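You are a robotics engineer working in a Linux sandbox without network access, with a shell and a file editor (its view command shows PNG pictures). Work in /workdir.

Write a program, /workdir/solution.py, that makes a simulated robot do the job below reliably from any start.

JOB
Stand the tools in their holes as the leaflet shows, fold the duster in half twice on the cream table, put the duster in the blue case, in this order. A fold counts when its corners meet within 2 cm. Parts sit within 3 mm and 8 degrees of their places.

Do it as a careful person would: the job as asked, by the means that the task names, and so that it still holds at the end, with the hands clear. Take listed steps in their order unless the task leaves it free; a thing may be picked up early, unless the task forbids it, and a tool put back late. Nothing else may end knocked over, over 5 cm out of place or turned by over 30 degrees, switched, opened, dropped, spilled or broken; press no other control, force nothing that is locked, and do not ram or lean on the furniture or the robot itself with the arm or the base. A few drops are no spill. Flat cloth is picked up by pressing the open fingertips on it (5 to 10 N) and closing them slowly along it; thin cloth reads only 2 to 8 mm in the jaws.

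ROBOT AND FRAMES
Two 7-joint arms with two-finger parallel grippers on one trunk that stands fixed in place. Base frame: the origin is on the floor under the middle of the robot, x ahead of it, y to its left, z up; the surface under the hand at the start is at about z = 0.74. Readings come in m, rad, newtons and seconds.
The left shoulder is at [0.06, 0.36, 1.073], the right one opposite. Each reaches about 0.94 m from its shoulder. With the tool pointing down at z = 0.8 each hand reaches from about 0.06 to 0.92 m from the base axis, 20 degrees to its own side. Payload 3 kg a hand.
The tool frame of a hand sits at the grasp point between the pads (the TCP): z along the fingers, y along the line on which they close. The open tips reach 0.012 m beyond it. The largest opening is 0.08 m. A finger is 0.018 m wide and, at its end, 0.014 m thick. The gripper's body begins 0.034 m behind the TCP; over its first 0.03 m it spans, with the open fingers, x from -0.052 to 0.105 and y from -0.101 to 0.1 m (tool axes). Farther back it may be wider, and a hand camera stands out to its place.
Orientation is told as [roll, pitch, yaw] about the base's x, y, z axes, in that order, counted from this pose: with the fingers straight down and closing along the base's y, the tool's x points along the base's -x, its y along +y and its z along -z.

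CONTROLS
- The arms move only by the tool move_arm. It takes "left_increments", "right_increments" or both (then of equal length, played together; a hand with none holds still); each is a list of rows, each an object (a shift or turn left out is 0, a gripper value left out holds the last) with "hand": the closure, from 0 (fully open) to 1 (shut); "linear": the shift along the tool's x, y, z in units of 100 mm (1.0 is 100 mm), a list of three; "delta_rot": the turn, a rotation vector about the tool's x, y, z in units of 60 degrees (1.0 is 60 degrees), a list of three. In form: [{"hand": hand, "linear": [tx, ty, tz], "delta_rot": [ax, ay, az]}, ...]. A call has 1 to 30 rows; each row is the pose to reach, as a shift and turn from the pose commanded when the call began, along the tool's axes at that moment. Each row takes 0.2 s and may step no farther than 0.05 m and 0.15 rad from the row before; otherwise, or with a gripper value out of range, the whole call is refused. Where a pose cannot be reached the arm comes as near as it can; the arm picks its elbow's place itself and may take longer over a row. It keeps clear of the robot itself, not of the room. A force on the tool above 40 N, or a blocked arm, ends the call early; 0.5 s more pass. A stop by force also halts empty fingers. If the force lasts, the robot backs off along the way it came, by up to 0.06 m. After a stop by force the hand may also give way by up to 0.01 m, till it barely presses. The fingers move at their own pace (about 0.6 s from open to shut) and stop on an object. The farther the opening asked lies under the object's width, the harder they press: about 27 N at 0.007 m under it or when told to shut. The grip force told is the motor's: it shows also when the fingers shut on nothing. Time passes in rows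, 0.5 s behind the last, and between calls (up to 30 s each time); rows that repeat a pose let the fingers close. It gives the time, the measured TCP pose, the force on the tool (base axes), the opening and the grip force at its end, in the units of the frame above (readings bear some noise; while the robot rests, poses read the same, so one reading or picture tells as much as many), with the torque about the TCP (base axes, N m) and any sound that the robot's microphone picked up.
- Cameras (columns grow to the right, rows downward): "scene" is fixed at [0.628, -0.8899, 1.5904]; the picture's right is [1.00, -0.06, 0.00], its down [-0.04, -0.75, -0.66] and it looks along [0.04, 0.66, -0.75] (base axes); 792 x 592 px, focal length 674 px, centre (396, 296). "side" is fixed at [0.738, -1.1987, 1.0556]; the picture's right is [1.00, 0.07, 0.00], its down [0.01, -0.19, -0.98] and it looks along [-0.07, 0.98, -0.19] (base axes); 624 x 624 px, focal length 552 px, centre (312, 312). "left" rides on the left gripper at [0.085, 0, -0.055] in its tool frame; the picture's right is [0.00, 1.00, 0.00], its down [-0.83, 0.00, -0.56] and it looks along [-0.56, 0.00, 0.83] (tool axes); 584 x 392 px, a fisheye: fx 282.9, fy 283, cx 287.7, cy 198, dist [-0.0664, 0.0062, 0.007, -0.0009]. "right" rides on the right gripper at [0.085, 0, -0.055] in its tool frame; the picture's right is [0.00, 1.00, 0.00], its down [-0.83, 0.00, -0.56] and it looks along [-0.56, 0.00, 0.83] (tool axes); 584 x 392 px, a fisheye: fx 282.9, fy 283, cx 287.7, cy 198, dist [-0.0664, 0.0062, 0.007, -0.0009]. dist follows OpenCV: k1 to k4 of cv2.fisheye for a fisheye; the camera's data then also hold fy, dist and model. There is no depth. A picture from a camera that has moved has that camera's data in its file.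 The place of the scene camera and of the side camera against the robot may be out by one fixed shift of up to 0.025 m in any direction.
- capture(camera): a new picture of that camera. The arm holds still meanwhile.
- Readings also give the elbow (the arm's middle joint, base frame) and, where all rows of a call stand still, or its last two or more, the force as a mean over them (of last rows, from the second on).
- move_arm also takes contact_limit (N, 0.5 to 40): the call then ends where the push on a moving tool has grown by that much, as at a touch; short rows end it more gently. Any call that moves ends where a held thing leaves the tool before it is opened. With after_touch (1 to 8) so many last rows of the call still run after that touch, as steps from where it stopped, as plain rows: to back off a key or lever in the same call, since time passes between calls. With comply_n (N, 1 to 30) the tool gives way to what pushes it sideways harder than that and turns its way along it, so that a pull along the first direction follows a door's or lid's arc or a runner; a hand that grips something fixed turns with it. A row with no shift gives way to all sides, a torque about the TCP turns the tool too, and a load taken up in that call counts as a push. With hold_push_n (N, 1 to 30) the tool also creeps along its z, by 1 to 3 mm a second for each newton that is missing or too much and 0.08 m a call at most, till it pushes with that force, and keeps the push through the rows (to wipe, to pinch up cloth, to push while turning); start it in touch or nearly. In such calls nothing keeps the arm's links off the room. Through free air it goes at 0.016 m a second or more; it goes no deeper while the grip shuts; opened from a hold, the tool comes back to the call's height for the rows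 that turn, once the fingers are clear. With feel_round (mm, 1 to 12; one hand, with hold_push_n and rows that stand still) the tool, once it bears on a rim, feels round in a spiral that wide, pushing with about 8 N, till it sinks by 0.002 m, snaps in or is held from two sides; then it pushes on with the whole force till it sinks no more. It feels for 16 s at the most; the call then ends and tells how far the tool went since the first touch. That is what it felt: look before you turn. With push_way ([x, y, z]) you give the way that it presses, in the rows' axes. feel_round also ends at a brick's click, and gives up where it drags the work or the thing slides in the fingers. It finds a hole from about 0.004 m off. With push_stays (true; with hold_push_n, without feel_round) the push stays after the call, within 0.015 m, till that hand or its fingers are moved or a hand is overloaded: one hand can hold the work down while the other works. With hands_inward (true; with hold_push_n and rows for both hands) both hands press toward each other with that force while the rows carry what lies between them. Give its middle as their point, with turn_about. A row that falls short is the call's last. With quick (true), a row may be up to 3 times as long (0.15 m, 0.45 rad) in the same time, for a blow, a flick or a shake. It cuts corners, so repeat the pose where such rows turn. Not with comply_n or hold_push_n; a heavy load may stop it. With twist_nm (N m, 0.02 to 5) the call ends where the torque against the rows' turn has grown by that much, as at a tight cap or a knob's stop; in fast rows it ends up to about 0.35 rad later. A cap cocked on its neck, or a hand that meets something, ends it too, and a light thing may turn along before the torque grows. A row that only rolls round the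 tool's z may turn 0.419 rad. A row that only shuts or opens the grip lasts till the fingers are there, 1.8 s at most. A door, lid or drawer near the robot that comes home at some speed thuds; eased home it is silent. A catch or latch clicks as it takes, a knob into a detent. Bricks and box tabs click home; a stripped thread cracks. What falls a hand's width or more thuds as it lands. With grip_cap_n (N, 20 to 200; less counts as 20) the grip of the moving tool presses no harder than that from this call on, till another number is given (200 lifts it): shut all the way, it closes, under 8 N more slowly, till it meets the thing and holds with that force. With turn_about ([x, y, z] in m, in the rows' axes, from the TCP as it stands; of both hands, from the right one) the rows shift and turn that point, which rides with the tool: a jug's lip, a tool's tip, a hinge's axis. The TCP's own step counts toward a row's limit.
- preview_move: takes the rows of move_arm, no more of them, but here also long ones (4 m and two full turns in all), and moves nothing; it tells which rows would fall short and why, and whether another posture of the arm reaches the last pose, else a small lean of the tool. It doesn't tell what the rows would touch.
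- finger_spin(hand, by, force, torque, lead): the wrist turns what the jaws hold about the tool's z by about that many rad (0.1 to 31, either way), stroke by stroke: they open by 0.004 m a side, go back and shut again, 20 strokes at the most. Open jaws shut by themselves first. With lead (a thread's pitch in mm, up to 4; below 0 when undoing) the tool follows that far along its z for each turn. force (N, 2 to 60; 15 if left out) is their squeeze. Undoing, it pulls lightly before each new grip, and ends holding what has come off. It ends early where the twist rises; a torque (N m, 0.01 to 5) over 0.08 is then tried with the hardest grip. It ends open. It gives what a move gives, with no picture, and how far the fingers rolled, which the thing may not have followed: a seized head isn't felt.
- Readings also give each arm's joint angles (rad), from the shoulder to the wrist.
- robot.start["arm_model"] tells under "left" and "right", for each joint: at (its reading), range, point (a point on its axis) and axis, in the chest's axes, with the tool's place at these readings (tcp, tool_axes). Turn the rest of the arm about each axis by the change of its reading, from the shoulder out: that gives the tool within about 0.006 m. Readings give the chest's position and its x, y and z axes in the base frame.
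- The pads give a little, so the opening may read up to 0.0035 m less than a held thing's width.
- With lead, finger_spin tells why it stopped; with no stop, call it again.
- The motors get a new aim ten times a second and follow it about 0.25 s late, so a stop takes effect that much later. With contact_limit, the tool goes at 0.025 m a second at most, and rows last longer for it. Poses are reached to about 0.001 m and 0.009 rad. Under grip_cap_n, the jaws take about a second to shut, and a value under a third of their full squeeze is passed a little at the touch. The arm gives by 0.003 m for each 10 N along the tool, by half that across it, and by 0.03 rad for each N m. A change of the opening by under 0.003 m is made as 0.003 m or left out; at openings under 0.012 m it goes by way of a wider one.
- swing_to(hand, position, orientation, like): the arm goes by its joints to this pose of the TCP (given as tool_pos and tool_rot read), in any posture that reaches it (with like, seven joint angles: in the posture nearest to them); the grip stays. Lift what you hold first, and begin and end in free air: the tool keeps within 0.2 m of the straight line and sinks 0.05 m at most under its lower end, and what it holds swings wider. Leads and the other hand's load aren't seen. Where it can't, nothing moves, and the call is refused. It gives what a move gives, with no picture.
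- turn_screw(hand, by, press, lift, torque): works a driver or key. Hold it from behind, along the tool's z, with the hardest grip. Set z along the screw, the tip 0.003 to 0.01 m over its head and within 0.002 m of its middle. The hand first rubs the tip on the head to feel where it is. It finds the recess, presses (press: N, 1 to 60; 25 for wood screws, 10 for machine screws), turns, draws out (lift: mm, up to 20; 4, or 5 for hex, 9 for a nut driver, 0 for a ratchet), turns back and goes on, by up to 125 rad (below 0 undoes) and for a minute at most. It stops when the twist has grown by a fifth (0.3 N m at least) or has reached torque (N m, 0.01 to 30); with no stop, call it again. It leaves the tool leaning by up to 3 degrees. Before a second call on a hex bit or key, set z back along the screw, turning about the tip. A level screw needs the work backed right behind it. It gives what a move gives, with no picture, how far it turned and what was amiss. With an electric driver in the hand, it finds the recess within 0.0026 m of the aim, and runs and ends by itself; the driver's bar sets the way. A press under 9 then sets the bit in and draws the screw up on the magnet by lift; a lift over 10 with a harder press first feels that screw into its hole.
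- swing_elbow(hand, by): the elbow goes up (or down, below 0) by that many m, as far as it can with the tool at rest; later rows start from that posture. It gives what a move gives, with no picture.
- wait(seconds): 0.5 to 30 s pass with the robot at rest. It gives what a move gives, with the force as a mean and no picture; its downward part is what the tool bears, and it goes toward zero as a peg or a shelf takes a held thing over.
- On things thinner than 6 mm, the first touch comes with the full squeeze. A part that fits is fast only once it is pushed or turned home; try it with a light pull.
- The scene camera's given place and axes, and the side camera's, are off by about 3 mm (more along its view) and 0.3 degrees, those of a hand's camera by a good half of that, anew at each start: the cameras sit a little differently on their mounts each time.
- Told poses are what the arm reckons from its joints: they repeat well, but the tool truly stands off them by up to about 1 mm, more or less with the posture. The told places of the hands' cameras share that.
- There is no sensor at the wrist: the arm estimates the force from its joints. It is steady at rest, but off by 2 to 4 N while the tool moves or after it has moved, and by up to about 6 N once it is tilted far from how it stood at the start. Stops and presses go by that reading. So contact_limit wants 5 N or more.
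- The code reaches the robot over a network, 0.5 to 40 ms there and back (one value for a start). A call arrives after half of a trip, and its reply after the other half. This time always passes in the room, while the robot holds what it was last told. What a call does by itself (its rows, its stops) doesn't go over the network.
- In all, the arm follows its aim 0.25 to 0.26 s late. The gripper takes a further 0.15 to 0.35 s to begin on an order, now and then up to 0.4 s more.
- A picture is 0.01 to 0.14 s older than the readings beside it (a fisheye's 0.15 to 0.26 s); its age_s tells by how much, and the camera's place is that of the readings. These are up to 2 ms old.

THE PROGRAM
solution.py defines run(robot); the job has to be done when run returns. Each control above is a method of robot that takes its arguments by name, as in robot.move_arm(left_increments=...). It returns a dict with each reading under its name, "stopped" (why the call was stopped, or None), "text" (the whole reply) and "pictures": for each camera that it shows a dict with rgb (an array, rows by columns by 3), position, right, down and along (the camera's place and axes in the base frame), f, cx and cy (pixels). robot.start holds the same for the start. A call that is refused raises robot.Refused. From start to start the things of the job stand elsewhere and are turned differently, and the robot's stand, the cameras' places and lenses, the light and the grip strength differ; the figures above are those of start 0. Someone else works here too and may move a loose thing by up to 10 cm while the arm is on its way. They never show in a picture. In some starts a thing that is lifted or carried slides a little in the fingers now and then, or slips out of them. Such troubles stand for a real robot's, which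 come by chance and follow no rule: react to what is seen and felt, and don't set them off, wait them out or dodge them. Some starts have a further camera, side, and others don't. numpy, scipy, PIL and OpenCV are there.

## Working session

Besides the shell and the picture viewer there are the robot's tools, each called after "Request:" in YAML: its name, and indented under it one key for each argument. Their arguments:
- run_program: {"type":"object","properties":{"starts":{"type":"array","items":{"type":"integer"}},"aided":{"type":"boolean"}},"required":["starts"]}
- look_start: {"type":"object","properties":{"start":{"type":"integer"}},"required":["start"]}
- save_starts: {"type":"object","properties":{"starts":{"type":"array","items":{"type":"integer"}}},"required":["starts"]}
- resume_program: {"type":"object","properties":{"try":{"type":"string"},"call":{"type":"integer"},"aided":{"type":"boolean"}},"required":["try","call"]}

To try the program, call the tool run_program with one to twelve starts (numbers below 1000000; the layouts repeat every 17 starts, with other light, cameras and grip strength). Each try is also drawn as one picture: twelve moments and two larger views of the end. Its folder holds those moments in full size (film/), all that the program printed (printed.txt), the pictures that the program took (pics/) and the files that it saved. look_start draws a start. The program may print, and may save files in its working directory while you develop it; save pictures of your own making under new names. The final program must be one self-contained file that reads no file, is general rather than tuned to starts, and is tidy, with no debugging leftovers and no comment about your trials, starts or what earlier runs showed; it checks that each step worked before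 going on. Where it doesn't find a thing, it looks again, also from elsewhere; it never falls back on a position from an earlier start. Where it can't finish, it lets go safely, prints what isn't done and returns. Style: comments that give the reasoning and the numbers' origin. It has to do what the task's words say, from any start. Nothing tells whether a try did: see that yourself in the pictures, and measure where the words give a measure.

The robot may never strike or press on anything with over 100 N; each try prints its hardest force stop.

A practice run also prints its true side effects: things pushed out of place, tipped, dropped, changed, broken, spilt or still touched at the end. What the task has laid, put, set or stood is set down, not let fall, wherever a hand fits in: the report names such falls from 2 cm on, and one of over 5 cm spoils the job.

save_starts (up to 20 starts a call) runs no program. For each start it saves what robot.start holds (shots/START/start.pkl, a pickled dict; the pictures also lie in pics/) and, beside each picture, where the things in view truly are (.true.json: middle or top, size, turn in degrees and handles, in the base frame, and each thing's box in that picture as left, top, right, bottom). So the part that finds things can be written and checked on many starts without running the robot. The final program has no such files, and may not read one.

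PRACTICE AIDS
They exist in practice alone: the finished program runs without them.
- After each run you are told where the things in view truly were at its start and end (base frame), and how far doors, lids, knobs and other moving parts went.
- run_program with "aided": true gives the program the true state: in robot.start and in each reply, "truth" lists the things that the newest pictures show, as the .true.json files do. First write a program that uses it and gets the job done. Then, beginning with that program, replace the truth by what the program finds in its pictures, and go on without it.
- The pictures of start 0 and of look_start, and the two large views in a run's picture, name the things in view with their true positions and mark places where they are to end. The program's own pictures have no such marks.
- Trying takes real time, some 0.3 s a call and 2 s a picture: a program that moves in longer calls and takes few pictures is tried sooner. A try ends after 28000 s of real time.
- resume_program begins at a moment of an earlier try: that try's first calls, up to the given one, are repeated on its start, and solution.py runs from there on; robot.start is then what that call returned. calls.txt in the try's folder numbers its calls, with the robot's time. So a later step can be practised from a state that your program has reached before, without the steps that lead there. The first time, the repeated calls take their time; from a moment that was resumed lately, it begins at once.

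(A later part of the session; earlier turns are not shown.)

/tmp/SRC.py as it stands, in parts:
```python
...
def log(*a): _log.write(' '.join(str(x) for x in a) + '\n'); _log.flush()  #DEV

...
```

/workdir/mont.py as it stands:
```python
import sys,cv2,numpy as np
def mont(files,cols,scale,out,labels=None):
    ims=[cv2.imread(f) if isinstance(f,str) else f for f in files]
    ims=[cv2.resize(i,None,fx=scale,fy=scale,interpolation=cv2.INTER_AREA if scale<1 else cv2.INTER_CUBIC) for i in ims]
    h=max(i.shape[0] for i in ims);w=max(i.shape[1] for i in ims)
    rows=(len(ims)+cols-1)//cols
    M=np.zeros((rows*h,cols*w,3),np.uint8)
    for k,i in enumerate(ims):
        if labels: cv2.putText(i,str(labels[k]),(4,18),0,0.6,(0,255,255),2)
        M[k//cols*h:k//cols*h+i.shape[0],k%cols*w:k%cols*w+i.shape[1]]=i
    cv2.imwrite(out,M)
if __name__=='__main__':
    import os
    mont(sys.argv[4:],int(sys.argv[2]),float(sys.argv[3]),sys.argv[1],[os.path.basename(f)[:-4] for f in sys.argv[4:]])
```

Request:
run_program:
  starts: [135,136,137,138,139,140]
  aided: true

```text
start 135: the program ran to its end; ended at 533 s after 311 calls; force stops 0; side effects: none; picture: runs/073_start135/film.png
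truly, at the start (base frame, m): blue case middle [0.452, -0.213, 0.753], turned -136.0 degrees; oiler middle [0.617, -0.06, 0.778], turned 157.0 degrees; drill chuck middle [0.554, -0.005, 0.766], turned -126.0 degrees; brass arbor middle [0.557, 0.134, 0.767], turned 111.0 degrees; chip brush middle [0.47, -0.021, 0.787], turned -46.0 degrees; marking crayon middle [0.562, -0.117, 0.781], turned -46.0 degrees; tommy bar middle [0.518, -0.071, 0.778], turned -46.0 degrees; duster middle [0.647, -0.306, 0.756], its own corners [[0.671, -0.192, 0.741], [0.708, -0.275, 0.741], [0.66, -0.394, 0.741], [0.539, -0.304, 0.741]], 34% lying open; cream table top [0.887, -0.435, 0.74], turned -45.0 degrees; blue case inside top [0.436, -0.197, 0.744], turned -136.0 degrees; tool block middle [0.527, -0.08, 0.749], turned -46.0 degrees; leaflet middle [0.891, -0.176, 0.873], turned -53.0 degrees
truly, at the end (base frame, m): blue case middle [0.451, -0.213, 0.753], turned -136.0 degrees; oiler middle [0.57, -0.228, 0.784], turned 136.0 degrees; drill chuck middle [0.543, -0.253, 0.772], turned 96.0 degrees; brass arbor middle [0.52, -0.276, 0.773], turned 81.0 degrees; chip brush middle [0.498, -0.297, 0.787], turned -78.0 degrees; marking crayon middle [0.478, -0.316, 0.781], turned -79.0 degrees; tommy bar middle [0.461, -0.334, 0.778], turned 139.0 degrees; duster middle [0.647, -0.306, 0.756], its own corners [[0.671, -0.192, 0.741], [0.708, -0.275, 0.741], [0.66, -0.394, 0.741], [0.539, -0.304, 0.741]], 34% lying open; cream table top [0.887, -0.435, 0.74], turned -45.0 degrees; blue case inside top [0.435, -0.196, 0.744], turned -136.0 degrees; tool block middle [0.527, -0.081, 0.749], turned -46.0 degrees; leaflet middle [0.891, -0.176, 0.873], turned -53.0 degrees

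start 136: the program ran to its end; ended at 895 s after 468 calls; force stops 0; side effects: care oiler on the floor; picture: runs/073_start136/film.png
truly, at the start (base frame, m): blue case middle [0.539, -0.242, 0.753], turned 122.0 degrees; oiler middle [0.638, 0.034, 0.778], turned -115.0 degrees; drill chuck middle [0.712, -0.083, 0.766], turned 164.0 degrees; brass arbor middle [0.765, -0.104, 0.767], turned 131.0 degrees; chip brush middle [0.583, -0.033, 0.787], turned -45.0 degrees; marking crayon middle [0.677, -0.127, 0.781], turned -45.0 degrees; tommy bar middle [0.631, -0.081, 0.778], turned -45.0 degrees; duster middle [0.742, -0.396, 0.761], its own corners [[0.752, -0.294, 0.741], [0.797, -0.377, 0.741], [0.753, -0.467, 0.789], [0.679, -0.347, 0.75]], 22% lying open; cream table top [0.993, -0.47, 0.74], turned -45.0 degrees; blue case inside top [0.558, -0.23, 0.744], turned 122.0 degrees; tool block middle [0.641, -0.091, 0.749], turned -45.0 degrees
truly, at the end (base frame, m): blue case middle [0.531, -0.251, 0.753], turned 122.0 degrees; oiler middle [0.275, 0.029, 0.012], turned 95.0 degrees; drill chuck middle [0.473, -0.333, 0.772], turned -65.0 degrees; brass arbor middle [0.455, -0.305, 0.773], turned 63.0 degrees; chip brush middle [0.439, -0.279, 0.787], turned -123.0 degrees; marking crayon middle [0.424, -0.257, 0.781], turned -153.0 degrees; tommy bar middle [0.411, -0.234, 0.778], turned -10.0 degrees; duster middle [0.742, -0.396, 0.761], its own corners [[0.752, -0.294, 0.741], [0.797, -0.377, 0.741], [0.753, -0.467, 0.789], [0.679, -0.347, 0.75]], 22% lying open; cream table top [0.993, -0.47, 0.74], turned -45.0 degrees; blue case inside top [0.55, -0.238, 0.744], turned 122.0 degrees; tool block middle [0.641,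 -0.091, 0.749], turned -45.0 degrees

start 137: the program ran to its end; ended at 521 s after 302 calls; force stops 0; side effects: none; picture: runs/073_start137/film.png
truly, at the start (base frame, m): blue case middle [0.568, -0.175, 0.753], turned -147.0 degrees; oiler middle [0.672, 0.031, 0.778], turned 37.0 degrees; drill chuck middle [0.724, -0.018, 0.766], turned 129.0 degrees; brass arbor middle [0.653, 0.096, 0.767], turned 30.0 degrees; chip brush middle [0.583, 0.038, 0.787], turned -45.0 degrees; marking crayon middle [0.677, -0.056, 0.781], turned -45.0 degrees; tommy bar middle [0.631, -0.011, 0.778], turned -45.0 degrees; duster middle [0.742, -0.326, 0.761], its own corners [[0.752, -0.223, 0.741], [0.797, -0.306, 0.741], [0.753, -0.396, 0.789], [0.679, -0.277, 0.75]], 22% lying open; cream table top [0.993, -0.4, 0.74], turned -45.0 degrees; blue case inside top [0.555, -0.155, 0.744], turned -147.0 degrees; tool block middle [0.641, -0.02, 0.749], turned -45.0 degrees
truly, at the end (base frame, m): blue case middle [0.568, -0.175, 0.753], turned -147.0 degrees; oiler middle [0.682, -0.212, 0.784], turned 17.0 degrees; drill chuck middle [0.651, -0.233, 0.772], turned -41.0 degrees; brass arbor middle [0.623, -0.25, 0.773], turned 60.0 degrees; chip brush middle [0.598, -0.266, 0.787], turned -80.0 degrees; marking crayon middle [0.575, -0.282, 0.781], turned -80.0 degrees; tommy bar middle [0.554, -0.296, 0.778], turned -5.0 degrees; duster middle [0.742, -0.326, 0.761], its own corners [[0.752, -0.223, 0.741], [0.797, -0.306, 0.741], [0.753, -0.396, 0.789], [0.679, -0.277, 0.75]], 22% lying open; cream table top [0.993, -0.4, 0.74], turned -45.0 degrees; blue case inside top [0.556, -0.156, 0.744], turned -147.0 degrees; tool block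 middle [0.641, -0.02, 0.749], turned -45.0 degrees; leaflet middle [0.999, -0.128, 0.873], turned -44.0 degrees

start 138: the program ran to its end; ended at 654 s after 346 calls; force stops 0; side effects: none; picture: runs/073_start138/film.png
truly, at the start (base frame, m): blue case middle [0.539, -0.249, 0.753], turned 62.0 degrees; oiler middle [0.575, 0.05, 0.778], turned 8.0 degrees; drill chuck middle [0.722, -0.067, 0.766], turned -166.0 degrees; brass arbor middle [0.655, 0.139, 0.767], turned -58.0 degrees; chip brush middle [0.58, 0.004, 0.787], turned -40.0 degrees; marking crayon middle [0.682, -0.082, 0.781], turned -40.0 degrees; tommy bar middle [0.633, -0.041, 0.778], turned -40.0 degrees; duster middle [0.703, -0.361, 0.762], its own corners [[0.692, -0.26, 0.743], [0.762, -0.342, 0.741], [0.701, -0.425, 0.794], [0.628, -0.316, 0.768]], 22% lying open; cream table top [0.958, -0.435, 0.74], turned -45.0 degrees; blue case inside top [0.56, -0.259, 0.744], turned 62.0 degrees; tool block middle [0.643, -0.049, 0.749], turned -40.0 degrees
truly, at the end (base frame, m): blue case middle [0.531, -0.252, 0.753], turned 64.0 degrees; oiler middle [0.415, -0.279, 0.784], turned -18.0 degrees; drill chuck middle [0.43, -0.246, 0.772], turned -94.0 degrees; brass arbor middle [0.444, -0.216, 0.773], turned 91.0 degrees; chip brush middle [0.457, -0.189, 0.787], turned 100.0 degrees; marking crayon middle [0.469, -0.164, 0.781], turned 130.0 degrees; tommy bar middle [0.481, -0.141, 0.778], turned 77.0 degrees; duster middle [0.702, -0.361, 0.762], its own corners [[0.696, -0.257, 0.744], [0.762, -0.342, 0.741], [0.701, -0.425, 0.794], [0.628, -0.316, 0.767]], 22% lying open; cream table top [0.958, -0.435, 0.74], turned -45.0 degrees; blue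 case inside top [0.551, -0.262, 0.744], turned 64.0 degrees; tool block middle [0.643, -0.049, 0.749], turned -40.0 degrees

start 139: the program ran to its end; ended at 421 s after 233 calls; force stops 0; side effects: none; picture: runs/073_start139/film.png
truly, at the start (base frame, m): blue case middle [0.455, -0.21, 0.753], turned 31.0 degrees; oiler middle [0.58, -0.033, 0.778], turned -86.0 degrees; drill chuck middle [0.467, 0.01, 0.766], turned -67.0 degrees; brass arbor middle [0.588, 0.136, 0.767], turned -123.0 degrees; chip brush middle [0.497, -0.022, 0.787], turned -45.0 degrees; marking crayon middle [0.591, -0.117, 0.781], turned -45.0 degrees; tommy bar middle [0.546, -0.071, 0.778], turned -45.0 degrees; duster middle [0.61, -0.317, 0.759], its own corners [[0.64, -0.204, 0.744], [0.671, -0.294, 0.741], [0.599, -0.395, 0.741], [0.489, -0.349, 0.741]], 29% lying open; cream table top [0.887, -0.435, 0.74], turned -45.0 degrees; blue case inside top [0.467, -0.23, 0.744], turned 31.0 degrees; tool block middle [0.555, -0.081, 0.749], turned -45.0 degrees
truly, at the end (base frame, m): blue case middle [0.455, -0.212, 0.753], turned 31.0 degrees; oiler middle [0.344, -0.171, 0.784], turned -77.0 degrees; drill chuck middle [0.375, -0.152, 0.772], turned 152.0 degrees; brass arbor middle [0.403, -0.135, 0.773], turned -3.0 degrees; chip brush middle [0.429, -0.12, 0.787], turned 63.0 degrees; marking crayon middle [0.452, -0.105, 0.781], turned -129.0 degrees; tommy bar middle [0.474, -0.092, 0.778], turned 96.0 degrees; duster middle [0.61, -0.317, 0.759], its own corners [[0.64, -0.204, 0.744], [0.671, -0.294, 0.741], [0.599, -0.395, 0.741], [0.489, -0.349, 0.741]], 28% lying open; cream table top [0.887, -0.435, 0.74], turned -45.0 degrees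; blue case inside top [0.467, -0.232, 0.744], turned 31.0 degrees; tool block middle [0.555, -0.081, 0.749], turned -45.0 degrees

start 140: the program ran to its end; ended at 390 s after 233 calls; force stops 0; side effects: none; picture: runs/073_start140/film.png
truly, at the start (base frame, m): blue case middle [0.447, -0.242, 0.753], turned -46.0 degrees; oiler middle [0.524, -0.049, 0.784], turned -44.0 degrees; drill chuck middle [0.635, -0.088, 0.766], turned 68.0 degrees; brass arbor middle [0.616, -0.138, 0.773], turned -44.0 degrees; chip brush middle [0.499, -0.025, 0.787], turned -44.0 degrees; marking crayon middle [0.595, -0.117, 0.781], turned -44.0 degrees; tommy bar middle [0.548, -0.073, 0.778], turned -44.0 degrees; duster middle [0.62, -0.355, 0.755], its own corners [[0.659, -0.246, 0.741], [0.687, -0.33, 0.741], [0.621, -0.457, 0.741], [0.51, -0.356, 0.741]], 33% lying open; cream table top [0.923, -0.47, 0.74], turned -45.0 degrees; blue case inside top [0.43, -0.258, 0.744], turned -46.0 degrees; tool block middle [0.558, -0.082, 0.749], turned -44.0 degrees
truly, at the end (base frame, m): blue case middle [0.447, -0.242, 0.753], turned -46.0 degrees; oiler middle [0.462, -0.124, 0.784], turned 46.0 degrees; drill chuck middle [0.487, -0.151, 0.772], turned -22.0 degrees; brass arbor middle [0.51, -0.174, 0.773], turned 36.0 degrees; chip brush middle [0.531, -0.195, 0.787], turned -14.0 degrees; marking crayon middle [0.55, -0.215, 0.781], turned 15.0 degrees; tommy bar middle [0.568, -0.233, 0.778], turned 45.0 degrees; duster middle [0.62, -0.355, 0.755], its own corners [[0.659, -0.246, 0.741], [0.687, -0.33, 0.741], [0.621, -0.457, 0.741], [0.51, -0.356, 0.741]], 33% lying open; cream table top [0.923, -0.47, 0.74], turned -45.0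 degrees; blue case inside top [0.43, -0.258, 0.744], turned -46.0 degrees; tool block middle [0.558, -0.082, 0.749], turned -44.0 degrees; leaflet middle [0.941, -0.218, 0.873], turned -50.0 degrees
```

```bash
cd /workdir; cat > tl.sh <<'EOF'
#!/bin/bash
# tl.sh RUN START: the log of the tools after a drop
grep -v -E '^  coarse|^leaflet|^case|^mount|^(left|right)_|^chest|^holes|^grip ' runs/$1_start$2/log.txt | sed -E "s/\{'name': '[a-z ]+', //; s/'size.*'tilt'/tilt/; s/'box.*//; s/ +/ /g; s/; the commanded.*//" | awk '/^DROP|^SETBACK|left the tool/{f=1} f{print} /^down/{f=0}' | cut -c1-${3:-190}
EOF
chmod +x tl.sh; for s in 135 136 137; do echo == $s; ./tl.sh 073 $s; done
```

```text
== 135
DROP brass arbor s 0.21 [0.0773 0.4277]
SETBACK 126 the brass arbor has slipped out
pin brass arbor [0.5538 0.0485 0.74 ] [1. 0.8] [0.555, 0.049, 0.767]
fallen brass arbor [0.5541 0.0482 0.7644] az 142 tilt 2 alike 0.97 score 1.21 'centre': [0.555, 0.049, 0.767], tilt: 0, 'foot_top_z': [0.74, 0.794]}
grasp 0.0154 [0.5541 0.049 0.767 ] [-1.2 -0.5 1.9]
inhand arbor [-0.3 -0.5 0.3] 0 0.0154
down foot 0.7528 [-0.1 1.2 2.3] 0.0154 [ 0.0007 -0. ]
DROP tommy bar s 0.06 [0.146 0.3081]
SETBACK 242 the tommy bar has slipped out
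pin tommy bar [ 0.517 -0.0694 0.746 ] [0.97 0.15] [0.495, -0.068, 0.763]
fallen tommy bar [ 0.4931 -0.0693 0.7635] az 95 tilt 111 alike 0.88 score 1.39 'centre': [0.495, -0.068, 0.763], tilt: 112, 'foot_top_z': [0.742, 0.785]}
pin tommy bar [ 0.5051 -0.0603 0.746 ] [0.82 0.15] [0.495, -0.068, 0.763]
fallen tommy bar [ 0.4933 -0.0696 0.7637] az 96 tilt 111 alike 0.89 score 1.51 'centre': [0.495, -0.068, 0.763], tilt: 112, 'foot_top_z': [0.742, 0.785]}
fallen grip tommy bar skew 0 lean 0 rise 0.032 cover 0.0052 room 0.0252 False
grasp 0.0058 [ 0.4926 -0.069 0.77 ] [-0.8 0.3 0.2]
lay 0.4400000000000001 0 30.0 -20.0
pin tommy bar [ 0.5406 -0.502 0.74 ] [0.14 0.15] [0.536, -0.481, 0.746]
fallen tommy bar [ 0.5361 -0.4814 0.747 ] az -102 tilt 86 alike 0.93 score 1.27 'centre': [0.536, -0.481, 0.746], tilt: 85, 'foot_top_z': [0.734, 0.758]}
fallen grip tommy bar skew 0 lean 0 rise 0.032 cover 0.0049 room 0.0315 False
grasp 0.0056 [ 0.5369 -0.4819 0.7525] [ 0.6 -1.7 2.6]
lay 0.5200000000000002 0 20.0 3.9345090021810547
pin tommy bar [ 0.5936 -0.5584 0.74 ] [0.14 0.15] [0.588, -0.54, 0.746]
fallen tommy bar [ 0.5883 -0.5408 0.7467] az -117 tilt 88 alike 0.92 score 1.24 'centre': [0.588, -0.54, 0.746], tilt: 86, 'foot_top_z': [0.733, 0.758]}
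fallen grip tommy bar skew 180 lean 50 rise 0.035 cover 0.0051 room 0.0053 True
grasp 0.0058 [ 0.587 -0.5429 0.7548] [-1.6 -0.3 4. ]
inhand bar [-0.5 -1.2 -1. ] 1 0.0058
down foot 0.7464 [0.5 2.5 2.7] 0.0058 [ 0.0001 -0.01 ]
== 136
DROP brass arbor s 0.00 [0.2347 0.4225]
SETBACK 152 the brass arbor has slipped out
pin brass arbor [ 0.7679 -0.1086 0.74 ] [1. 0.89] [0.768, -0.108, 0.767]
fallen brass arbor [ 0.7689 -0.1089 0.7761] az 175 tilt 1 alike 0.91 score 1.19 'centre': [0.768, -0.108, 0.767], tilt: 0, 'foot_top_z': [0.74, 0.794]}
grasp 0.0156 [ 0.7678 -0.1086 0.7669] [ 1. 0.3 -0.3]
inhand arbor [-0.4 0.3 0.4] 0 0.0156
down foot 0.7646 [ 0.7 0.9 -0.4] 0.0156 [-0.0004 0.0005]
DROP tommy bar s 0.34 [0.1087 0.2565]
SETBACK 303 the tommy bar has slipped out
pin tommy bar [ 0.5471 -0.1326 0.74 ] [0.05 0. ] [0.74, -0.22, 0.746]
fallen tommy bar [ 0.5701 -0.0617 0.7864] az 47 tilt 130 alike 0.26 score 0.77 'centre': [0.74, -0.22, 0.746], tilt: 85, 'foot_top_z': [0.736, 0.756]}
pin tommy bar [ 0.4927 -0.3648 0.746 ] [0.81 0.83] [0.74, -0.22, 0.746]
grasp 0.0118 [ 0.4929 -0.3651 0.8083] [-0.8 1.9 9.5]
inhand bar [-326.4 -13.2 134.7] 85 0.0118
down foot 0.7943 [-0.1 1.1 -1. ] 0.0118 [0.0007 0.0001]
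SETBACK 379 the tommy bar did not go into its hole
pin tommy bar [ 0.411 -0.236 0.74 ] [0. 0.] [0.74, -0.22, 0.746]
fallen tommy bar [ 0.4469 -0.3013 0.7916] az 110 tilt 119 alike 0.11 score 0.76 'centre': [0.74, -0.22, 0.746], tilt: 85, 'foot_top_z': [0.736, 0.756]}
pin tommy bar [ 0.6945 -0.2277 0.74 ] [0.15 0.93] [0.74, -0.22, 0.746]
fallen tommy bar [ 0.7408 -0.2213 0.7469] az 174 tilt 85 alike 0.93 score 1.20 'centre': [0.74, -0.22, 0.746], tilt: 85, 'foot_top_z': [0.736, 0.756]}
pin tommy bar [ 0.738 -0.2358 0.74 ] [0.97 0.15] [0.74, -0.22, 0.746]
fallen tommy bar [ 0.7404 -0.2201 0.7482] az 174 tilt 86 alike 0.88 score 1.27 'centre': [0.74, -0.22, 0.746], tilt: 85, 'foot_top_z': [0.736, 0.756]}
fallen grip tommy bar skew 0 lean 0 rise 0.032 cover 0.0049 room 0.0315 False
grasp 0.0057 [ 0.7399 -0.2204 0.7533] [-0.3 1.6 0.6]
lay 0.4400000000000001 0 20.0 3.934509002181054
pin tommy bar [ 0.6442 -0.5382 0.74 ] [0.14 0.15] [0.638, -0.522, 0.746]
fallen tommy bar [ 0.6404 -0.5228 0.7456] az -120 tilt 82 alike 0.91 score 1.21 'centre': [0.638, -0.522, 0.746], tilt: 86, 'foot_top_z': [0.736, 0.755]}
fallen grip tommy bar skew 180 lean 50 rise 0.039 cover 0.0054 room 0.0053 True
grasp 0.0061 [ 0.6366 -0.5291 0.7553] [-1.6 1.9 1. ]
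inhand bar [-0.4 -0.3 -0.8] 3 0.0061
down foot 0.7640 [0.5 1.6 1.3] 0.0061 [0.002 0.0087]
SETBACK 575 the oiler was not found
fallen oiler [ 0.4089 -0.2522 0.7628] az -128 tilt 88 alike 0.20 score 0.60 'centre': [0.275, 0.029, 0.012], tilt: 90, 'foot_top_z': [-0.003, 0.027]}
fallen oiler [ 0.7818 -0.3795 0.7545] az -97 tilt 81 alike 0.37 score 0.67 'centre': [0.275, 0.029, 0.012], tilt: 90, 'foot_top_z': [-0.003, 0.027]}
SETBACK 634 the oiler was not found
fallen oiler [ 0.4088 -0.2534 0.7615] az -130 tilt 88 alike 0.20 score 0.60 'centre': [0.275, 0.029, 0.012], tilt: 90, 'foot_top_z': [-0.003, 0.027]}
fallen oiler [ 0.7581 -0.3951 0.7875] az 88 tilt 129 alike 0.27 score 0.65 'centre': [0.275, 0.029, 0.012], tilt: 90, 'foot_top_z': [-0.003, 0.027]}
SETBACK 694 the oiler was not found
not seated ['oiler']
FINAL ['oiler']
fallen oiler [ 0.4084 -0.2535 0.7617] az -129 tilt 88 alike 0.20 score 0.60 'centre': [0.275, 0.029, 0.012], tilt: 90, 'foot_top_z': [-0.003, 0.027]}
fallen oiler [ 0.7584 -0.3979 0.7898] az 94 tilt 120 alike 0.30 score 0.66 'centre': [0.275, 0.029, 0.012], tilt: 90, 'foot_top_z': [-0.003, 0.027]}
SETBACK 759 the oiler was not found
fallen oiler [ 0.722 -0.3468 0.7779] az -129 tilt 148 alike 0.10 score 0.71 'centre': [0.275, 0.029, 0.012], tilt: 90, 'foot_top_z': [-0.003, 0.027]}
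fallen oiler [ 0.7592 -0.3958 0.7856] az 89 tilt 126 alike 0.26 score 0.66 'centre': [0.275, 0.029, 0.012], tilt: 90, 'foot_top_z': [-0.003, 0.027]}
SETBACK 819 the oiler was not found
fallen oiler [ 0.666 -0.1173 0.7604] az -36 tilt 122 alike 0.12 score 0.63 'centre': [0.275, 0.029, 0.012], tilt: 90, 'foot_top_z': [-0.003, 0.027]}
fallen oiler [ 0.7588 -0.3976 0.7877] az 91 tilt 125 alike 0.29 score 0.66 'centre': [0.275, 0.029, 0.012], tilt: 90, 'foot_top_z': [-0.003, 0.027]}
SETBACK 878 the oiler was not found
not seated ['oiler']
FINAL ['oiler']
GAVE UP not in their holes: oiler
== 137
DROP brass arbor s 0.00 [0.0646 0.434 ]
SETBACK 127 the brass arbor has slipped out
pin brass arbor [0.6577 0.09 0.74 ] [0.97 0.9 ] [0.656, 0.089, 0.767]
fallen brass arbor [0.6574 0.0893 0.7757] az -105 tilt 2 alike 0.94 score 1.17 'centre': [0.656, 0.089, 0.767], tilt: 0, 'foot_top_z': [0.74, 0.794]}
grasp 0.0156 [0.6573 0.0893 0.7671] [ 0.8 -0.2 1.7]
inhand arbor [ 1. 0.6 -0.2] 0 0.0156
down foot 0.7535 [ 0.8 1.8 -0.2] 0.0156 [-0. 0.0007]
DROP tommy bar s 0.59 [0.2106 0.1927]
SETBACK 251 the tommy bar has slipped out
pin tommy bar [ 0.6039 -0.1846 0.74 ] [0. 0.] [0.465, -0.134, 0.75]
fallen tommy bar [ 0.4697 -0.1354 0.7534] az -19 tilt 70 alike 0.82 score 1.03 'centre': [0.465, -0.134, 0.75], tilt: 85, 'foot_top_z': [0.739, 0.761]}
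pin tommy bar [ 0.4744 -0.1527 0.74 ] [0. 0.82] [0.465, -0.134, 0.75]
fallen tommy bar [ 0.4641 -0.1338 0.7512] az -10 tilt 87 alike 0.77 score 1.57 'centre': [0.465, -0.134, 0.75], tilt: 85, 'foot_top_z': [0.739, 0.761]}
fallen grip tommy bar skew 0 lean 10 rise 0.039 cover 0.0071 room 0.0224 False
touch [-0.0001 -0.0003 0.0022] [1.9 0.1 0.5]
grasp 0.0059 [ 0.4711 -0.1349 0.7621] [1.5 1.2 0.3]
lay 0.4400000000000001 0 30.0 12.886616683718167
pin tommy bar [ 0.647 -0.4654 0.74 ] [0.14 0.15] [0.634, -0.455, 0.746]
fallen tommy bar [ 0.6369 -0.4553 0.7462] az -108 tilt 83 alike 0.93 score 1.28 'centre': [0.634, -0.455, 0.746], tilt: 86, 'foot_top_z': [0.736, 0.755]}
fallen grip tommy bar skew 180 lean 50 rise 0.035 cover 0.0051 room 0.0127 True
grasp 0.0059 [ 0.6364 -0.4574 0.7549] [-0.9 0.5 2.5]
inhand bar [ 0.1 0.3 -0.7] 0 0.0059
down foot 0.7680 [ 0.7 -0.3 0.6] 0.0059 [-0.0096 0.0019]
```

```bash
cd /workdir; for s in 138 139 140; do echo == $s; ./tl.sh 073 $s; done; grep -E '^(down|feel|not seated|FINAL)' runs/073_start13[67]/log.txt | cut -c1-230 | head -40
```

```text
== 138
DROP brass arbor s 0.68 [0.1082 0.2522]
SETBACK 135 the brass arbor has slipped out
pin brass arbor [ 0.5257 -0.099 0.74 ] [1. 0.83] [0.526, -0.101, 0.767]
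fallen brass arbor [ 0.526 -0.099 0.7657] az -126 tilt 3 alike 0.97 score 1.18 'centre': [0.526, -0.101, 0.767], tilt: 0, 'foot_top_z': [0.74, 0.794]}
grasp 0.015 [ 0.5257 -0.0995 0.7678] [ 0.5 -0.7 0.7]
inhand arbor [-0.6 -0.7 0. ] 0 0.015
down foot 0.7642 [ 1.2 -2.1 -0.6] 0.015 [-0.0007 -0.0009]
DROP tommy bar s 0.54 [0.1284 0.2784]
SETBACK 282 the tommy bar has slipped out
pin tommy bar [ 0.5614 -0.0773 0.74 ] [0.15 0.97] [0.566, -0.068, 0.746]
fallen tommy bar [ 0.5655 -0.0692 0.747 ] az 62 tilt 85 alike 0.95 score 1.32 'centre': [0.566, -0.068, 0.746], tilt: 85, 'foot_top_z': [0.735, 0.757]}
pin tommy bar [ 0.5645 -0.072 0.74 ] [0.15 0.97] [0.566, -0.068, 0.746]
fallen tommy bar [ 0.5662 -0.0679 0.7474] az 62 tilt 85 alike 0.93 score 1.34 'centre': [0.566, -0.068, 0.746], tilt: 85, 'foot_top_z': [0.735, 0.757]}
fallen grip tommy bar skew 0 lean 0 rise 0.032 cover 0.0049 room 0.0195 False
grasp 0.0055 [ 0.5659 -0.068 0.7524] [ 0.5 -1.2 1.9]
lay 0.5000000000000002 0 20.0 3.934509002181054
pin tommy bar [ 0.6533 -0.5418 0.74 ] [0.15 0.15] [0.646, -0.525, 0.746]
fallen tommy bar [ 0.647 -0.5238 0.7472] az -116 tilt 87 alike 0.92 score 1.20 'centre': [0.646, -0.525, 0.746], tilt: 85, 'foot_top_z': [0.734, 0.758]}
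fallen grip tommy bar skew 180 lean 50 rise 0.035 cover 0.0051 room 0.0127 True
grasp 0.0057 [ 0.6456 -0.5262 0.7549] [ 2.2 1.1 -0.6]
inhand bar [ 3.3 0.7 -1.5] 25 0.0055
down foot 0.7620 [ 0.2 -1.7 3.6] 0.0055 [0.0093 0.004 ]
SETBACK 410 the tommy bar did not go into its hole
pin tommy bar [ 0.4632 -0.1532 0.74 ] [0.75 0.03] [0.474, -0.148, 0.772]
fallen tommy bar [ 0.4726 -0.1458 0.7701] az -152 tilt 68 alike 0.56 score 1.34 'centre': [0.474, -0.148, 0.772], tilt: 85, 'foot_top_z': [0.76, 0.784]}
pin tommy bar [ 0.4494 -0.1593 0.74 ] [0.82 0.7 ] [0.474, -0.148, 0.772]
grasp 0.0 [ 0.4493 -0.159 0.7973] [ 1.4 -0.6 1. ]
SETBACK 460 the tommy bar is not between the pads
not seated ['tommy bar']
not seated ['tommy bar']
FINAL ['tommy bar']
pin tommy bar [ 0.4504 -0.1563 0.74 ] [0.71 0.57] [0.474, -0.148, 0.772]
fallen tommy bar [ 0.4737 -0.1468 0.7754] az -158 tilt 84 alike 0.86 score 1.47 'centre': [0.474, -0.148, 0.772], tilt: 85, 'foot_top_z': [0.76, 0.784]}
pin tommy bar [ 0.4639 -0.1478 0.74 ] [0.06 0.11] [0.474, -0.148, 0.772]
fallen tommy bar [ 0.4749 -0.1457 0.7764] az -161 tilt 78 alike 0.84 score 1.40 'centre': [0.474, -0.148, 0.772], tilt: 85, 'foot_top_z': [0.76, 0.784]}
fallen grip tommy bar skew 200 lean -20 rise 0.021 cover 0.0077 room 0.0042 False
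grasp 0.0055 [ 0.485 -0.1426 0.7805] [-0.2 -1.2 1.5]
lay 0.5200000000000002 180 0.0 -20.0
pin tommy bar [ 0.645 -0.5527 0.74 ] [0.13 0.12] [0.659, -0.541, 0.746]
fallen tommy bar [ 0.6604 -0.5398 0.744 ] az -138 tilt 86 alike 0.93 score 1.21 'centre': [0.659, -0.541, 0.746], tilt: 86, 'foot_top_z': [0.733, 0.758]}
fallen grip tommy bar skew 180 lean 0 rise 0.032 cover 0.0049 room 0.0349 False
grasp 0.0057 [ 0.6606 -0.5398 0.7523] [0.9 0.3 0.2]
lay 0.5800000000000003 -180 0.0 -3.934509002181054
pin tommy bar [ 0.6893 -0.5832 0.74 ] [0.15 0.15] [0.701, -0.584, 0.746]
fallen tommy bar [ 0.7024 -0.5829 0.7438] az -138 tilt 85 alike 0.93 score 1.21 'centre': [0.701, -0.584, 0.746], tilt: 86, 'foot_top_z': [0.733, 0.758]}
fallen grip tommy bar skew 180 lean 0 rise 0.032 cover 0.0049 room 0.0349 False
grasp 0.0057 [ 0.7027 -0.5825 0.7527] [ 1.1 -0.1 1. ]
lay 0.5200000000000002 -180 0.0 -3.934509002181054
pin tommy bar [ 0.643 -0.5367 0.74 ] [0.15 0.15] [0.658, -0.542, 0.746]
fallen tommy bar [ 0.6585 -0.5411 0.7469] az -137 tilt 87 alike 0.93 score 1.23 'centre': [0.658, -0.542, 0.746], tilt: 86, 'foot_top_z': [0.733, 0.758]}
fallen grip tommy bar skew 180 lean 50 rise 0.039 cover 0.0054 room 0.0157 True
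grasp 0.0057 [ 0.6532 -0.5475 0.7559] [ 2.3 0.2 -0.2]
inhand bar [-0.1 0.2 0.4] 1 0.0057
down foot 0.7650 [ 0.7 -3.1 1.7] 0.0057 [0.0084 0.0033]
== 139
DROP drill chuck s 0.00 [0.0455 0.3441]
SETBACK 91 the drill chuck has slipped out
pin drill chuck [0.4724 0.0143 0.74 ] [0.92 0.88] [0.471, 0.014, 0.766]
fallen drill chuck [0.4712 0.0141 0.7633] az 18 tilt 3 alike 0.94 score 1.23 'centre': [0.471, 0.014, 0.766], tilt: 0, 'foot_top_z': [0.74, 0.792]}
grasp 0.0198 [0.4722 0.0141 0.7672] [0.4 0.8 0.8]
inhand chuck [-1.2 0. -0.2] 0 0.0198
down foot 0.7649 [-2.5 3.4 -0.2] 0.0198 [-0.0005 0.0001]
DROP marking crayon s 0.00 [0.2208 0.3408]
SETBACK 221 the marking crayon has slipped out
pin marking crayon [ 0.5906 -0.1185 0.746 ] [0. 0.] [0.64, -0.167, 0.754]
fallen marking crayon [ 0.6398 -0.1675 0.7543] az -50 tilt 112 alike 1.00 score 1.57 'centre': [0.64, -0.167, 0.754], tilt: 111, 'foot_top_z': [0.737, 0.771]}
pin marking crayon [ 0.6358 -0.1605 0.74 ] [0.91 0.08] [0.64, -0.167, 0.754]
fallen marking crayon [ 0.6398 -0.1671 0.7535] az -51 tilt 110 alike 1.00 score 1.53 'centre': [0.64, -0.167, 0.754], tilt: 111, 'foot_top_z': [0.737, 0.771]}
fallen grip marking crayon skew 0 lean 0 rise 0.035 cover 0.0120 room 0.0180 False
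grasp 0.0088 [ 0.6401 -0.1675 0.7535] [-0.7 1.6 -0.5]
lay 0.4400000000000001 0 30.0 -20.0
pin marking crayon [ 0.5492 -0.4806 0.74 ] [0.5 0. ] [0.536, -0.479, 0.745]
fallen marking crayon [ 0.5376 -0.4781 0.7452] az -106 tilt 90 alike 1.00 score 1.73 'centre': [0.536, -0.479, 0.745], tilt: 90, 'foot_top_z': [0.74, 0.75]}
fallen grip marking crayon skew 0 lean 0 rise 0.035 cover 0.0042 room 0.0315 False
grasp 0.0088 [ 0.5379 -0.4778 0.7526] [-1.6 2. 0.8]
lay 0.5000000000000002 0 20.0 0.0
pin marking crayon [ 0.5897 -0.5297 0.74 ] [0.51 0. ] [0.577, -0.526, 0.745]
fallen marking crayon [ 0.5785 -0.5249 0.7443] az -115 tilt 90 alike 1.00 score 1.73 'centre': [0.577, -0.526, 0.745], tilt: 90, 'foot_top_z': [0.74, 0.75]}
fallen grip marking crayon skew 180 lean 50 rise 0.040 cover 0.0042 room 0.0137 True
grasp 0.0088 [ 0.5768 -0.5302 0.7556] [-2.3 1.3 -2.7]
inhand crayon [-0.2 0.1 -1. ] 1 0.0088
down foot 0.7645 [-2.5 2.4 1.7] 0.0088 [0.0072 0.0078]
== 140
DROP brass arbor s 0.58 [0.176 0.2858]
SETBACK 132 the brass arbor has slipped out
pin brass arbor [ 0.5582 -0.1633 0.74 ] [1. 0.56] [0.558, -0.164, 0.767]
fallen brass arbor [ 0.5572 -0.1617 0.7652] az -60 tilt 7 alike 0.87 score 1.07 'centre': [0.558, -0.164, 0.767], tilt: 0, 'foot_top_z': [0.74, 0.794]}
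grasp 0.0156 [ 0.5586 -0.1637 0.7667] [ 0.8 -0.9 0.6]
inhand arbor [-0.2 0.4 -0.2] 0 0.0156
down foot 0.7535 [ 0. 1.2 -1.4] 0.0156 [-0.0006 0.0004]
DROP tommy bar s 0.12 [0.1253 0.3303]
SETBACK 244 the tommy bar has slipped out
pin tommy bar [ 0.5335 -0.0759 0.746 ] [0.17 0.49] [0.511, -0.089, 0.757]
fallen tommy bar [ 0.5114 -0.0904 0.7571] az 69 tilt 63 alike 0.88 score 1.46 'centre': [0.511, -0.089, 0.757], tilt: 64, 'foot_top_z': [0.734, 0.779]}
pin tommy bar [ 0.5259 -0.0904 0.746 ] [0.94 0.15] [0.511, -0.089, 0.757]
fallen tommy bar [ 0.5118 -0.0908 0.7572] az 69 tilt 63 alike 0.84 score 1.47 'centre': [0.511, -0.089, 0.757], tilt: 64, 'foot_top_z': [0.734, 0.779]}
fallen grip tommy bar skew -20 lean -35 rise 0.035 cover 0.0150 room 0.0053 False
touch [0.0001 0.0001 0.0009] [0.7 1.5 2.3]
grasp 0.0065 [ 0.5128 -0.0883 0.7601] [1.2 1.6 1.8]
lay 0.4400000000000001 0 20.0 -8.213185461683288
pin tommy bar [ 0.5746 -0.5374 0.74 ] [0.15 0.15] [0.561, -0.535, 0.746]
fallen tommy bar [ 0.5623 -0.536 0.7475] az -114 tilt 88 alike 0.92 score 1.22 'centre': [0.561, -0.535, 0.746], tilt: 85, 'foot_top_z': [0.734, 0.758]}
fallen grip tommy bar skew 180 lean 50 rise 0.035 cover 0.0051 room 0.0053 True
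grasp 0.006 [ 0.5622 -0.5387 0.7548] [ 2.2 -2.5 -0.3]
inhand bar [-0.2 -0.2 -0.5] 1 0.006
down foot 0.7637 [ 1.1 -0.2 -0.2] 0.006 [ 0.0098 -0.0004]
runs/073_start136/log.txt:down foot 0.7637 [ 1.3  1.1 -0.1] 0.0228 [0.0002 0.0001]
runs/073_start136/log.txt:feel foot 0.7453 [ 5.6 -4.   4.3] 0.0228 [-0.0077 -0.0044] None
runs/073_start136/log.txt:down foot 0.7490 [ 0.7  1.5 -1.7] 0.0194 [0.0001 0.0004]
runs/073_start136/log.txt:down foot 0.7646 [ 0.7  0.9 -0.4] 0.0156 [-0.0004  0.0005]
runs/073_start136/log.txt:feel foot 0.7518 [-1.8 -0.7 -0.3] 0.0156 [-0.0026 -0.001 ] stopped in row 10 (right hand): it sank and bears again, or is held from two sides; the commanded pose is now the measured one
runs/073_start136/log.txt:down foot 0.7642 [ 0.   1.  -0.5] 0.0125 [0.001 0.   ]
runs/073_start136/log.txt:feel foot 0.7458 [0.8 0.5 0. ] 0.0125 [-0.0012  0.002 ] stopped in row 10 (right hand): it sank and bears again, or is held from two sides; the commanded pose is now the measured one
runs/073_start136/log.txt:down foot 0.7645 [0.2 0.2 0.9] 0.0091 [ 0.0005 -0.0002]
runs/073_start136/log.txt:feel foot 0.7455 [ 2.8  2.5 -0.3] 0.0091 [-0.0026 -0.0018] stopped in row 10 (right hand): it sank and bears again, or is held from two sides; the commanded pose is now the measured one
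runs/073_start136/log.txt:down foot 0.7943 [-0.1  1.1 -1. ] 0.0118 [0.0007 0.0001]
runs/073_start136/log.txt:feel foot 0.7887 [ 1.3  2.  -0.2] 0.0118 [ 0.0015 -0.0003] None
runs/073_start136/log.txt:not seated ['tommy bar']
runs/073_start136/log.txt:down foot 0.7640 [0.5 1.6 1.3] 0.0061 [0.002  0.0087]
runs/073_start136/log.txt:feel foot 0.7455 [0.6 1.4 2.8] 0.0061 [0.0014 0.009 ] stopped in row 10 (right hand): it sank and bears again, or is held from two sides; the commanded pose is now the measured one
runs/073_start136/log.txt:not seated ['oiler']
runs/073_start136/log.txt:FINAL ['oiler']
runs/073_start136/log.txt:not seated ['oiler']
runs/073_start136/log.txt:FINAL ['oiler']
runs/073_start136/log.txt:not seated ['oiler']
runs/073_start136/log.txt:FINAL ['oiler']
runs/073_start137/log.txt:down foot 0.7648 [-0.1 -0.6  1.5] 0.0226 [ 0.0001 -0.    ]
runs/073_start137/log.txt:feel foot 0.7462 [ 1.3 -1.6 -0.2] 0.0226 [-0.0005 -0.0001] stopped in row 10 (right hand): it sank and bears again, or is held from two sides; the commanded pose is now the measured one
runs/073_start137/log.txt:down foot 0.7536 [ 0.   0.8 -1. ] 0.0199 [-0.001  -0.0005]
runs/073_start137/log.txt:down foot 0.7535 [ 0.8  1.8 -0.2] 0.0156 [-0.      0.0007]
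runs/073_start137/log.txt:down foot 0.7642 [ 0.5 -0.6 -0.7] 0.0125 [-0.0004 -0.0003]
runs/073_start137/log.txt:feel foot 0.7456 [-0.5 -1.6 -0.4] 0.0125 [-0.0038 -0.0002] stopped in row 10 (right hand): it sank and bears again, or is held from two sides; the commanded pose is now the measured one
runs/073_start137/log.txt:down foot 0.7459 [2.3 1.2 2.3] 0.0094 [-0.0006  0.0004]
runs/073_start137/log.txt:down foot 0.7680 [ 0.7 -0.3  0.6] 0.0059 [-0.0096  0.0019]
runs/073_start137/log.txt:feel foot 0.7642 [1.6 0.4 0.9] 0.0059 [-0.0097  0.002 ] None
runs/073_start137/log.txt:not seated ['tommy bar']
runs/073_start137/log.txt:not seated []
runs/073_start137/log.txt:not seated ['marking crayon', 'tommy bar']
runs/073_start137/log.txt:not seated ['marking crayon']
runs/073_start137/log.txt:FINAL ['marking crayon']
runs/073_start137/log.txt:down foot 0.7465 [ 0.3 -0.6  1.2] 0.0094 [-0.0001  0.0005]
runs/073_start137/log.txt:not seated ['marking crayon', 'tommy bar']
runs/073_start137/log.txt:not seated ['marking crayon', 'tommy bar']
runs/073_start137/log.txt:FINAL ['marking crayon', 'tommy bar']
runs/073_start137/log.txt:down foot 0.7464 [ 2.  -0.7 -0.7] 0.0094 [-0.0003 -0.0002]
runs/073_start137/log.txt:down foot 0.7458 [ 0.5 -0.2  0.4] 0.0062 [0.0004 0.0003]
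```

```bash
cd /workdir; for s in 135 137 138 139 140; do echo == $s; grep -E '^(not seated|FINAL|TOOLS|GAVE)' runs/073_start$s/log.txt | tr '\n' ';'; echo; done; ls runs/073_start137/*.pkl | wc -l; cat dv.py | head -30; cat pz.py; grep -n -E '^(not seated|pin|case fit)' runs/073_start137/log.txt | cut -c1-150 | tail -22
```

```text
== 135
not seated ['marking crayon', 'tommy bar'];not seated ['marking crayon', 'tommy bar'];FINAL ['marking crayon', 'tommy bar'];not seated ['marking crayon'];not seated ['marking crayon'];FINAL ['marking crayon'];not seated ['marking crayon', 'tommy bar'];not seated ['marking crayon', 'tommy bar'];FINAL ['marking crayon', 'tommy bar'];GAVE UP not in their holes: marking crayon, tommy bar;
== 137
not seated ['tommy bar'];not seated [];not seated ['marking crayon', 'tommy bar'];not seated ['marking crayon'];FINAL ['marking crayon'];not seated ['marking crayon', 'tommy bar'];not seated ['marking crayon', 'tommy bar'];FINAL ['marking crayon', 'tommy bar'];not seated ['marking crayon', 'tommy bar'];not seated ['marking crayon'];FINAL ['marking crayon'];GAVE UP not in their holes: marking crayon;
== 138
not seated ['tommy bar'];not seated ['tommy bar'];not seated ['tommy bar'];not seated ['tommy bar'];FINAL ['tommy bar'];not seated ['marking crayon'];not seated [];FINAL [];TOOLS DONE 651.2;
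== 139
not seated ['tommy bar'];not seated [];FINAL [];TOOLS DONE 418.3;
== 140
not seated ['tommy bar'];FINAL ['tommy bar'];not seated [];FINAL [];TOOLS DONE 387.4;
58
"""offline access to the sources"""
import os,glob,pickle,sys,numpy as np,cv2
os.chdir('/workdir');_src=''.join(open(f).read() for f in sorted(glob.glob('src/*.py'))).replace("open('log.txt', 'w')","sys.stdout")
exec(compile(_src,'SRC','exec'));open('/tmp/SRC.py','w').write(_src)
from mont import mont
def load(f): return pickle.load(open(f,'rb'))
S22=(17,18,19,20,21,22,24,25,29,31)
def pics(s,run='022'): return [load(f) for f in sorted(glob.glob(f'runs/{run}_start{s}/p[0-9]*.pkl'))]
NAMES=('oiler','drill chuck','brass arbor','chip brush','marking crayon','tommy bar')
"""pz.py RUN:n,n,... ...: raw hand pictures with the true corners -> v/a.png"""
from dv import *
ims=[];lab=[]
for a in sys.argv[1:]:
    run,ns=a.split(':');run=glob.glob(f'runs/{run}*')[0]
    for n in ns.split(','):
        pic,T,p,R=load(f'{run}/p{int(n):03d}.pkl');v=View(pic,0.08);im=pic['rgb'][...,::-1].copy()
        for j,c in enumerate(T.get('duster',{}).get('own_corners',[])): cv2.circle(im,tuple(int(x) for x in v.pixel(c)),1,[(0,0,255),(255,0,0),(0,160,0),(255,0,255)][j],-1)
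        ims.append(im[:330]);lab.append(f'{run[5:]} {n}')
mont(ims,3,1,'v/a.png',lab)
34:pin brass arbor [0.6577 0.09   0.74  ] [0.97 0.9 ] [0.656, 0.089, 0.767]
42:pin chip brush [0.5838 0.038  0.746 ] [0.52 0.97] [0.583, 0.038, 0.787]
51:pin marking crayon [ 0.6778 -0.0562  0.746 ] [1. 1.] [0.677, -0.056, 0.781]
58:pin tommy bar [ 0.6326 -0.0106  0.746 ] [0.94 0.95] [0.632, -0.011, 0.778]
64:pin tommy bar [ 0.6039 -0.1846  0.74  ] [0. 0.] [0.465, -0.134, 0.75]
67:pin tommy bar [ 0.4744 -0.1527  0.74  ] [0.   0.82] [0.465, -0.134, 0.75]
74:pin tommy bar [ 0.647  -0.4654  0.74  ] [0.14 0.15] [0.634, -0.455, 0.746]
82:case fit [ 0.5696 -0.1757  0.    ] 212.8 0.94 [0.568, -0.175, 0.753] -147.0
83:not seated ['tommy bar']
84:not seated []
85:case fit [ 0.5695 -0.1759  0.    ] 212.8 0.95 [0.568, -0.175, 0.753] -147.0
86:not seated ['marking crayon', 'tommy bar']
87:not seated ['marking crayon']
90:pin marking crayon [ 0.5753 -0.2817  0.746 ] [1.   0.73] [0.575, -0.281, 0.781]
99:case fit [ 0.5695 -0.1757  0.    ] 212.8 0.95 [0.568, -0.175, 0.753] -147.0
100:not seated ['marking crayon', 'tommy bar']
101:not seated ['marking crayon', 'tommy bar']
104:pin marking crayon [ 0.5758 -0.2819  0.746 ] [1.   0.75] [0.575, -0.281, 0.781]
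114:pin tommy bar [ 0.554 -0.295  0.74 ] [0.69 0.52] [0.554, -0.296, 0.778]
122:case fit [ 0.5694 -0.1755  0.    ] 212.7 0.94 [0.568, -0.175, 0.753] -147.0
123:not seated ['marking crayon', 'tommy bar']
124:not seated ['marking crayon']
```

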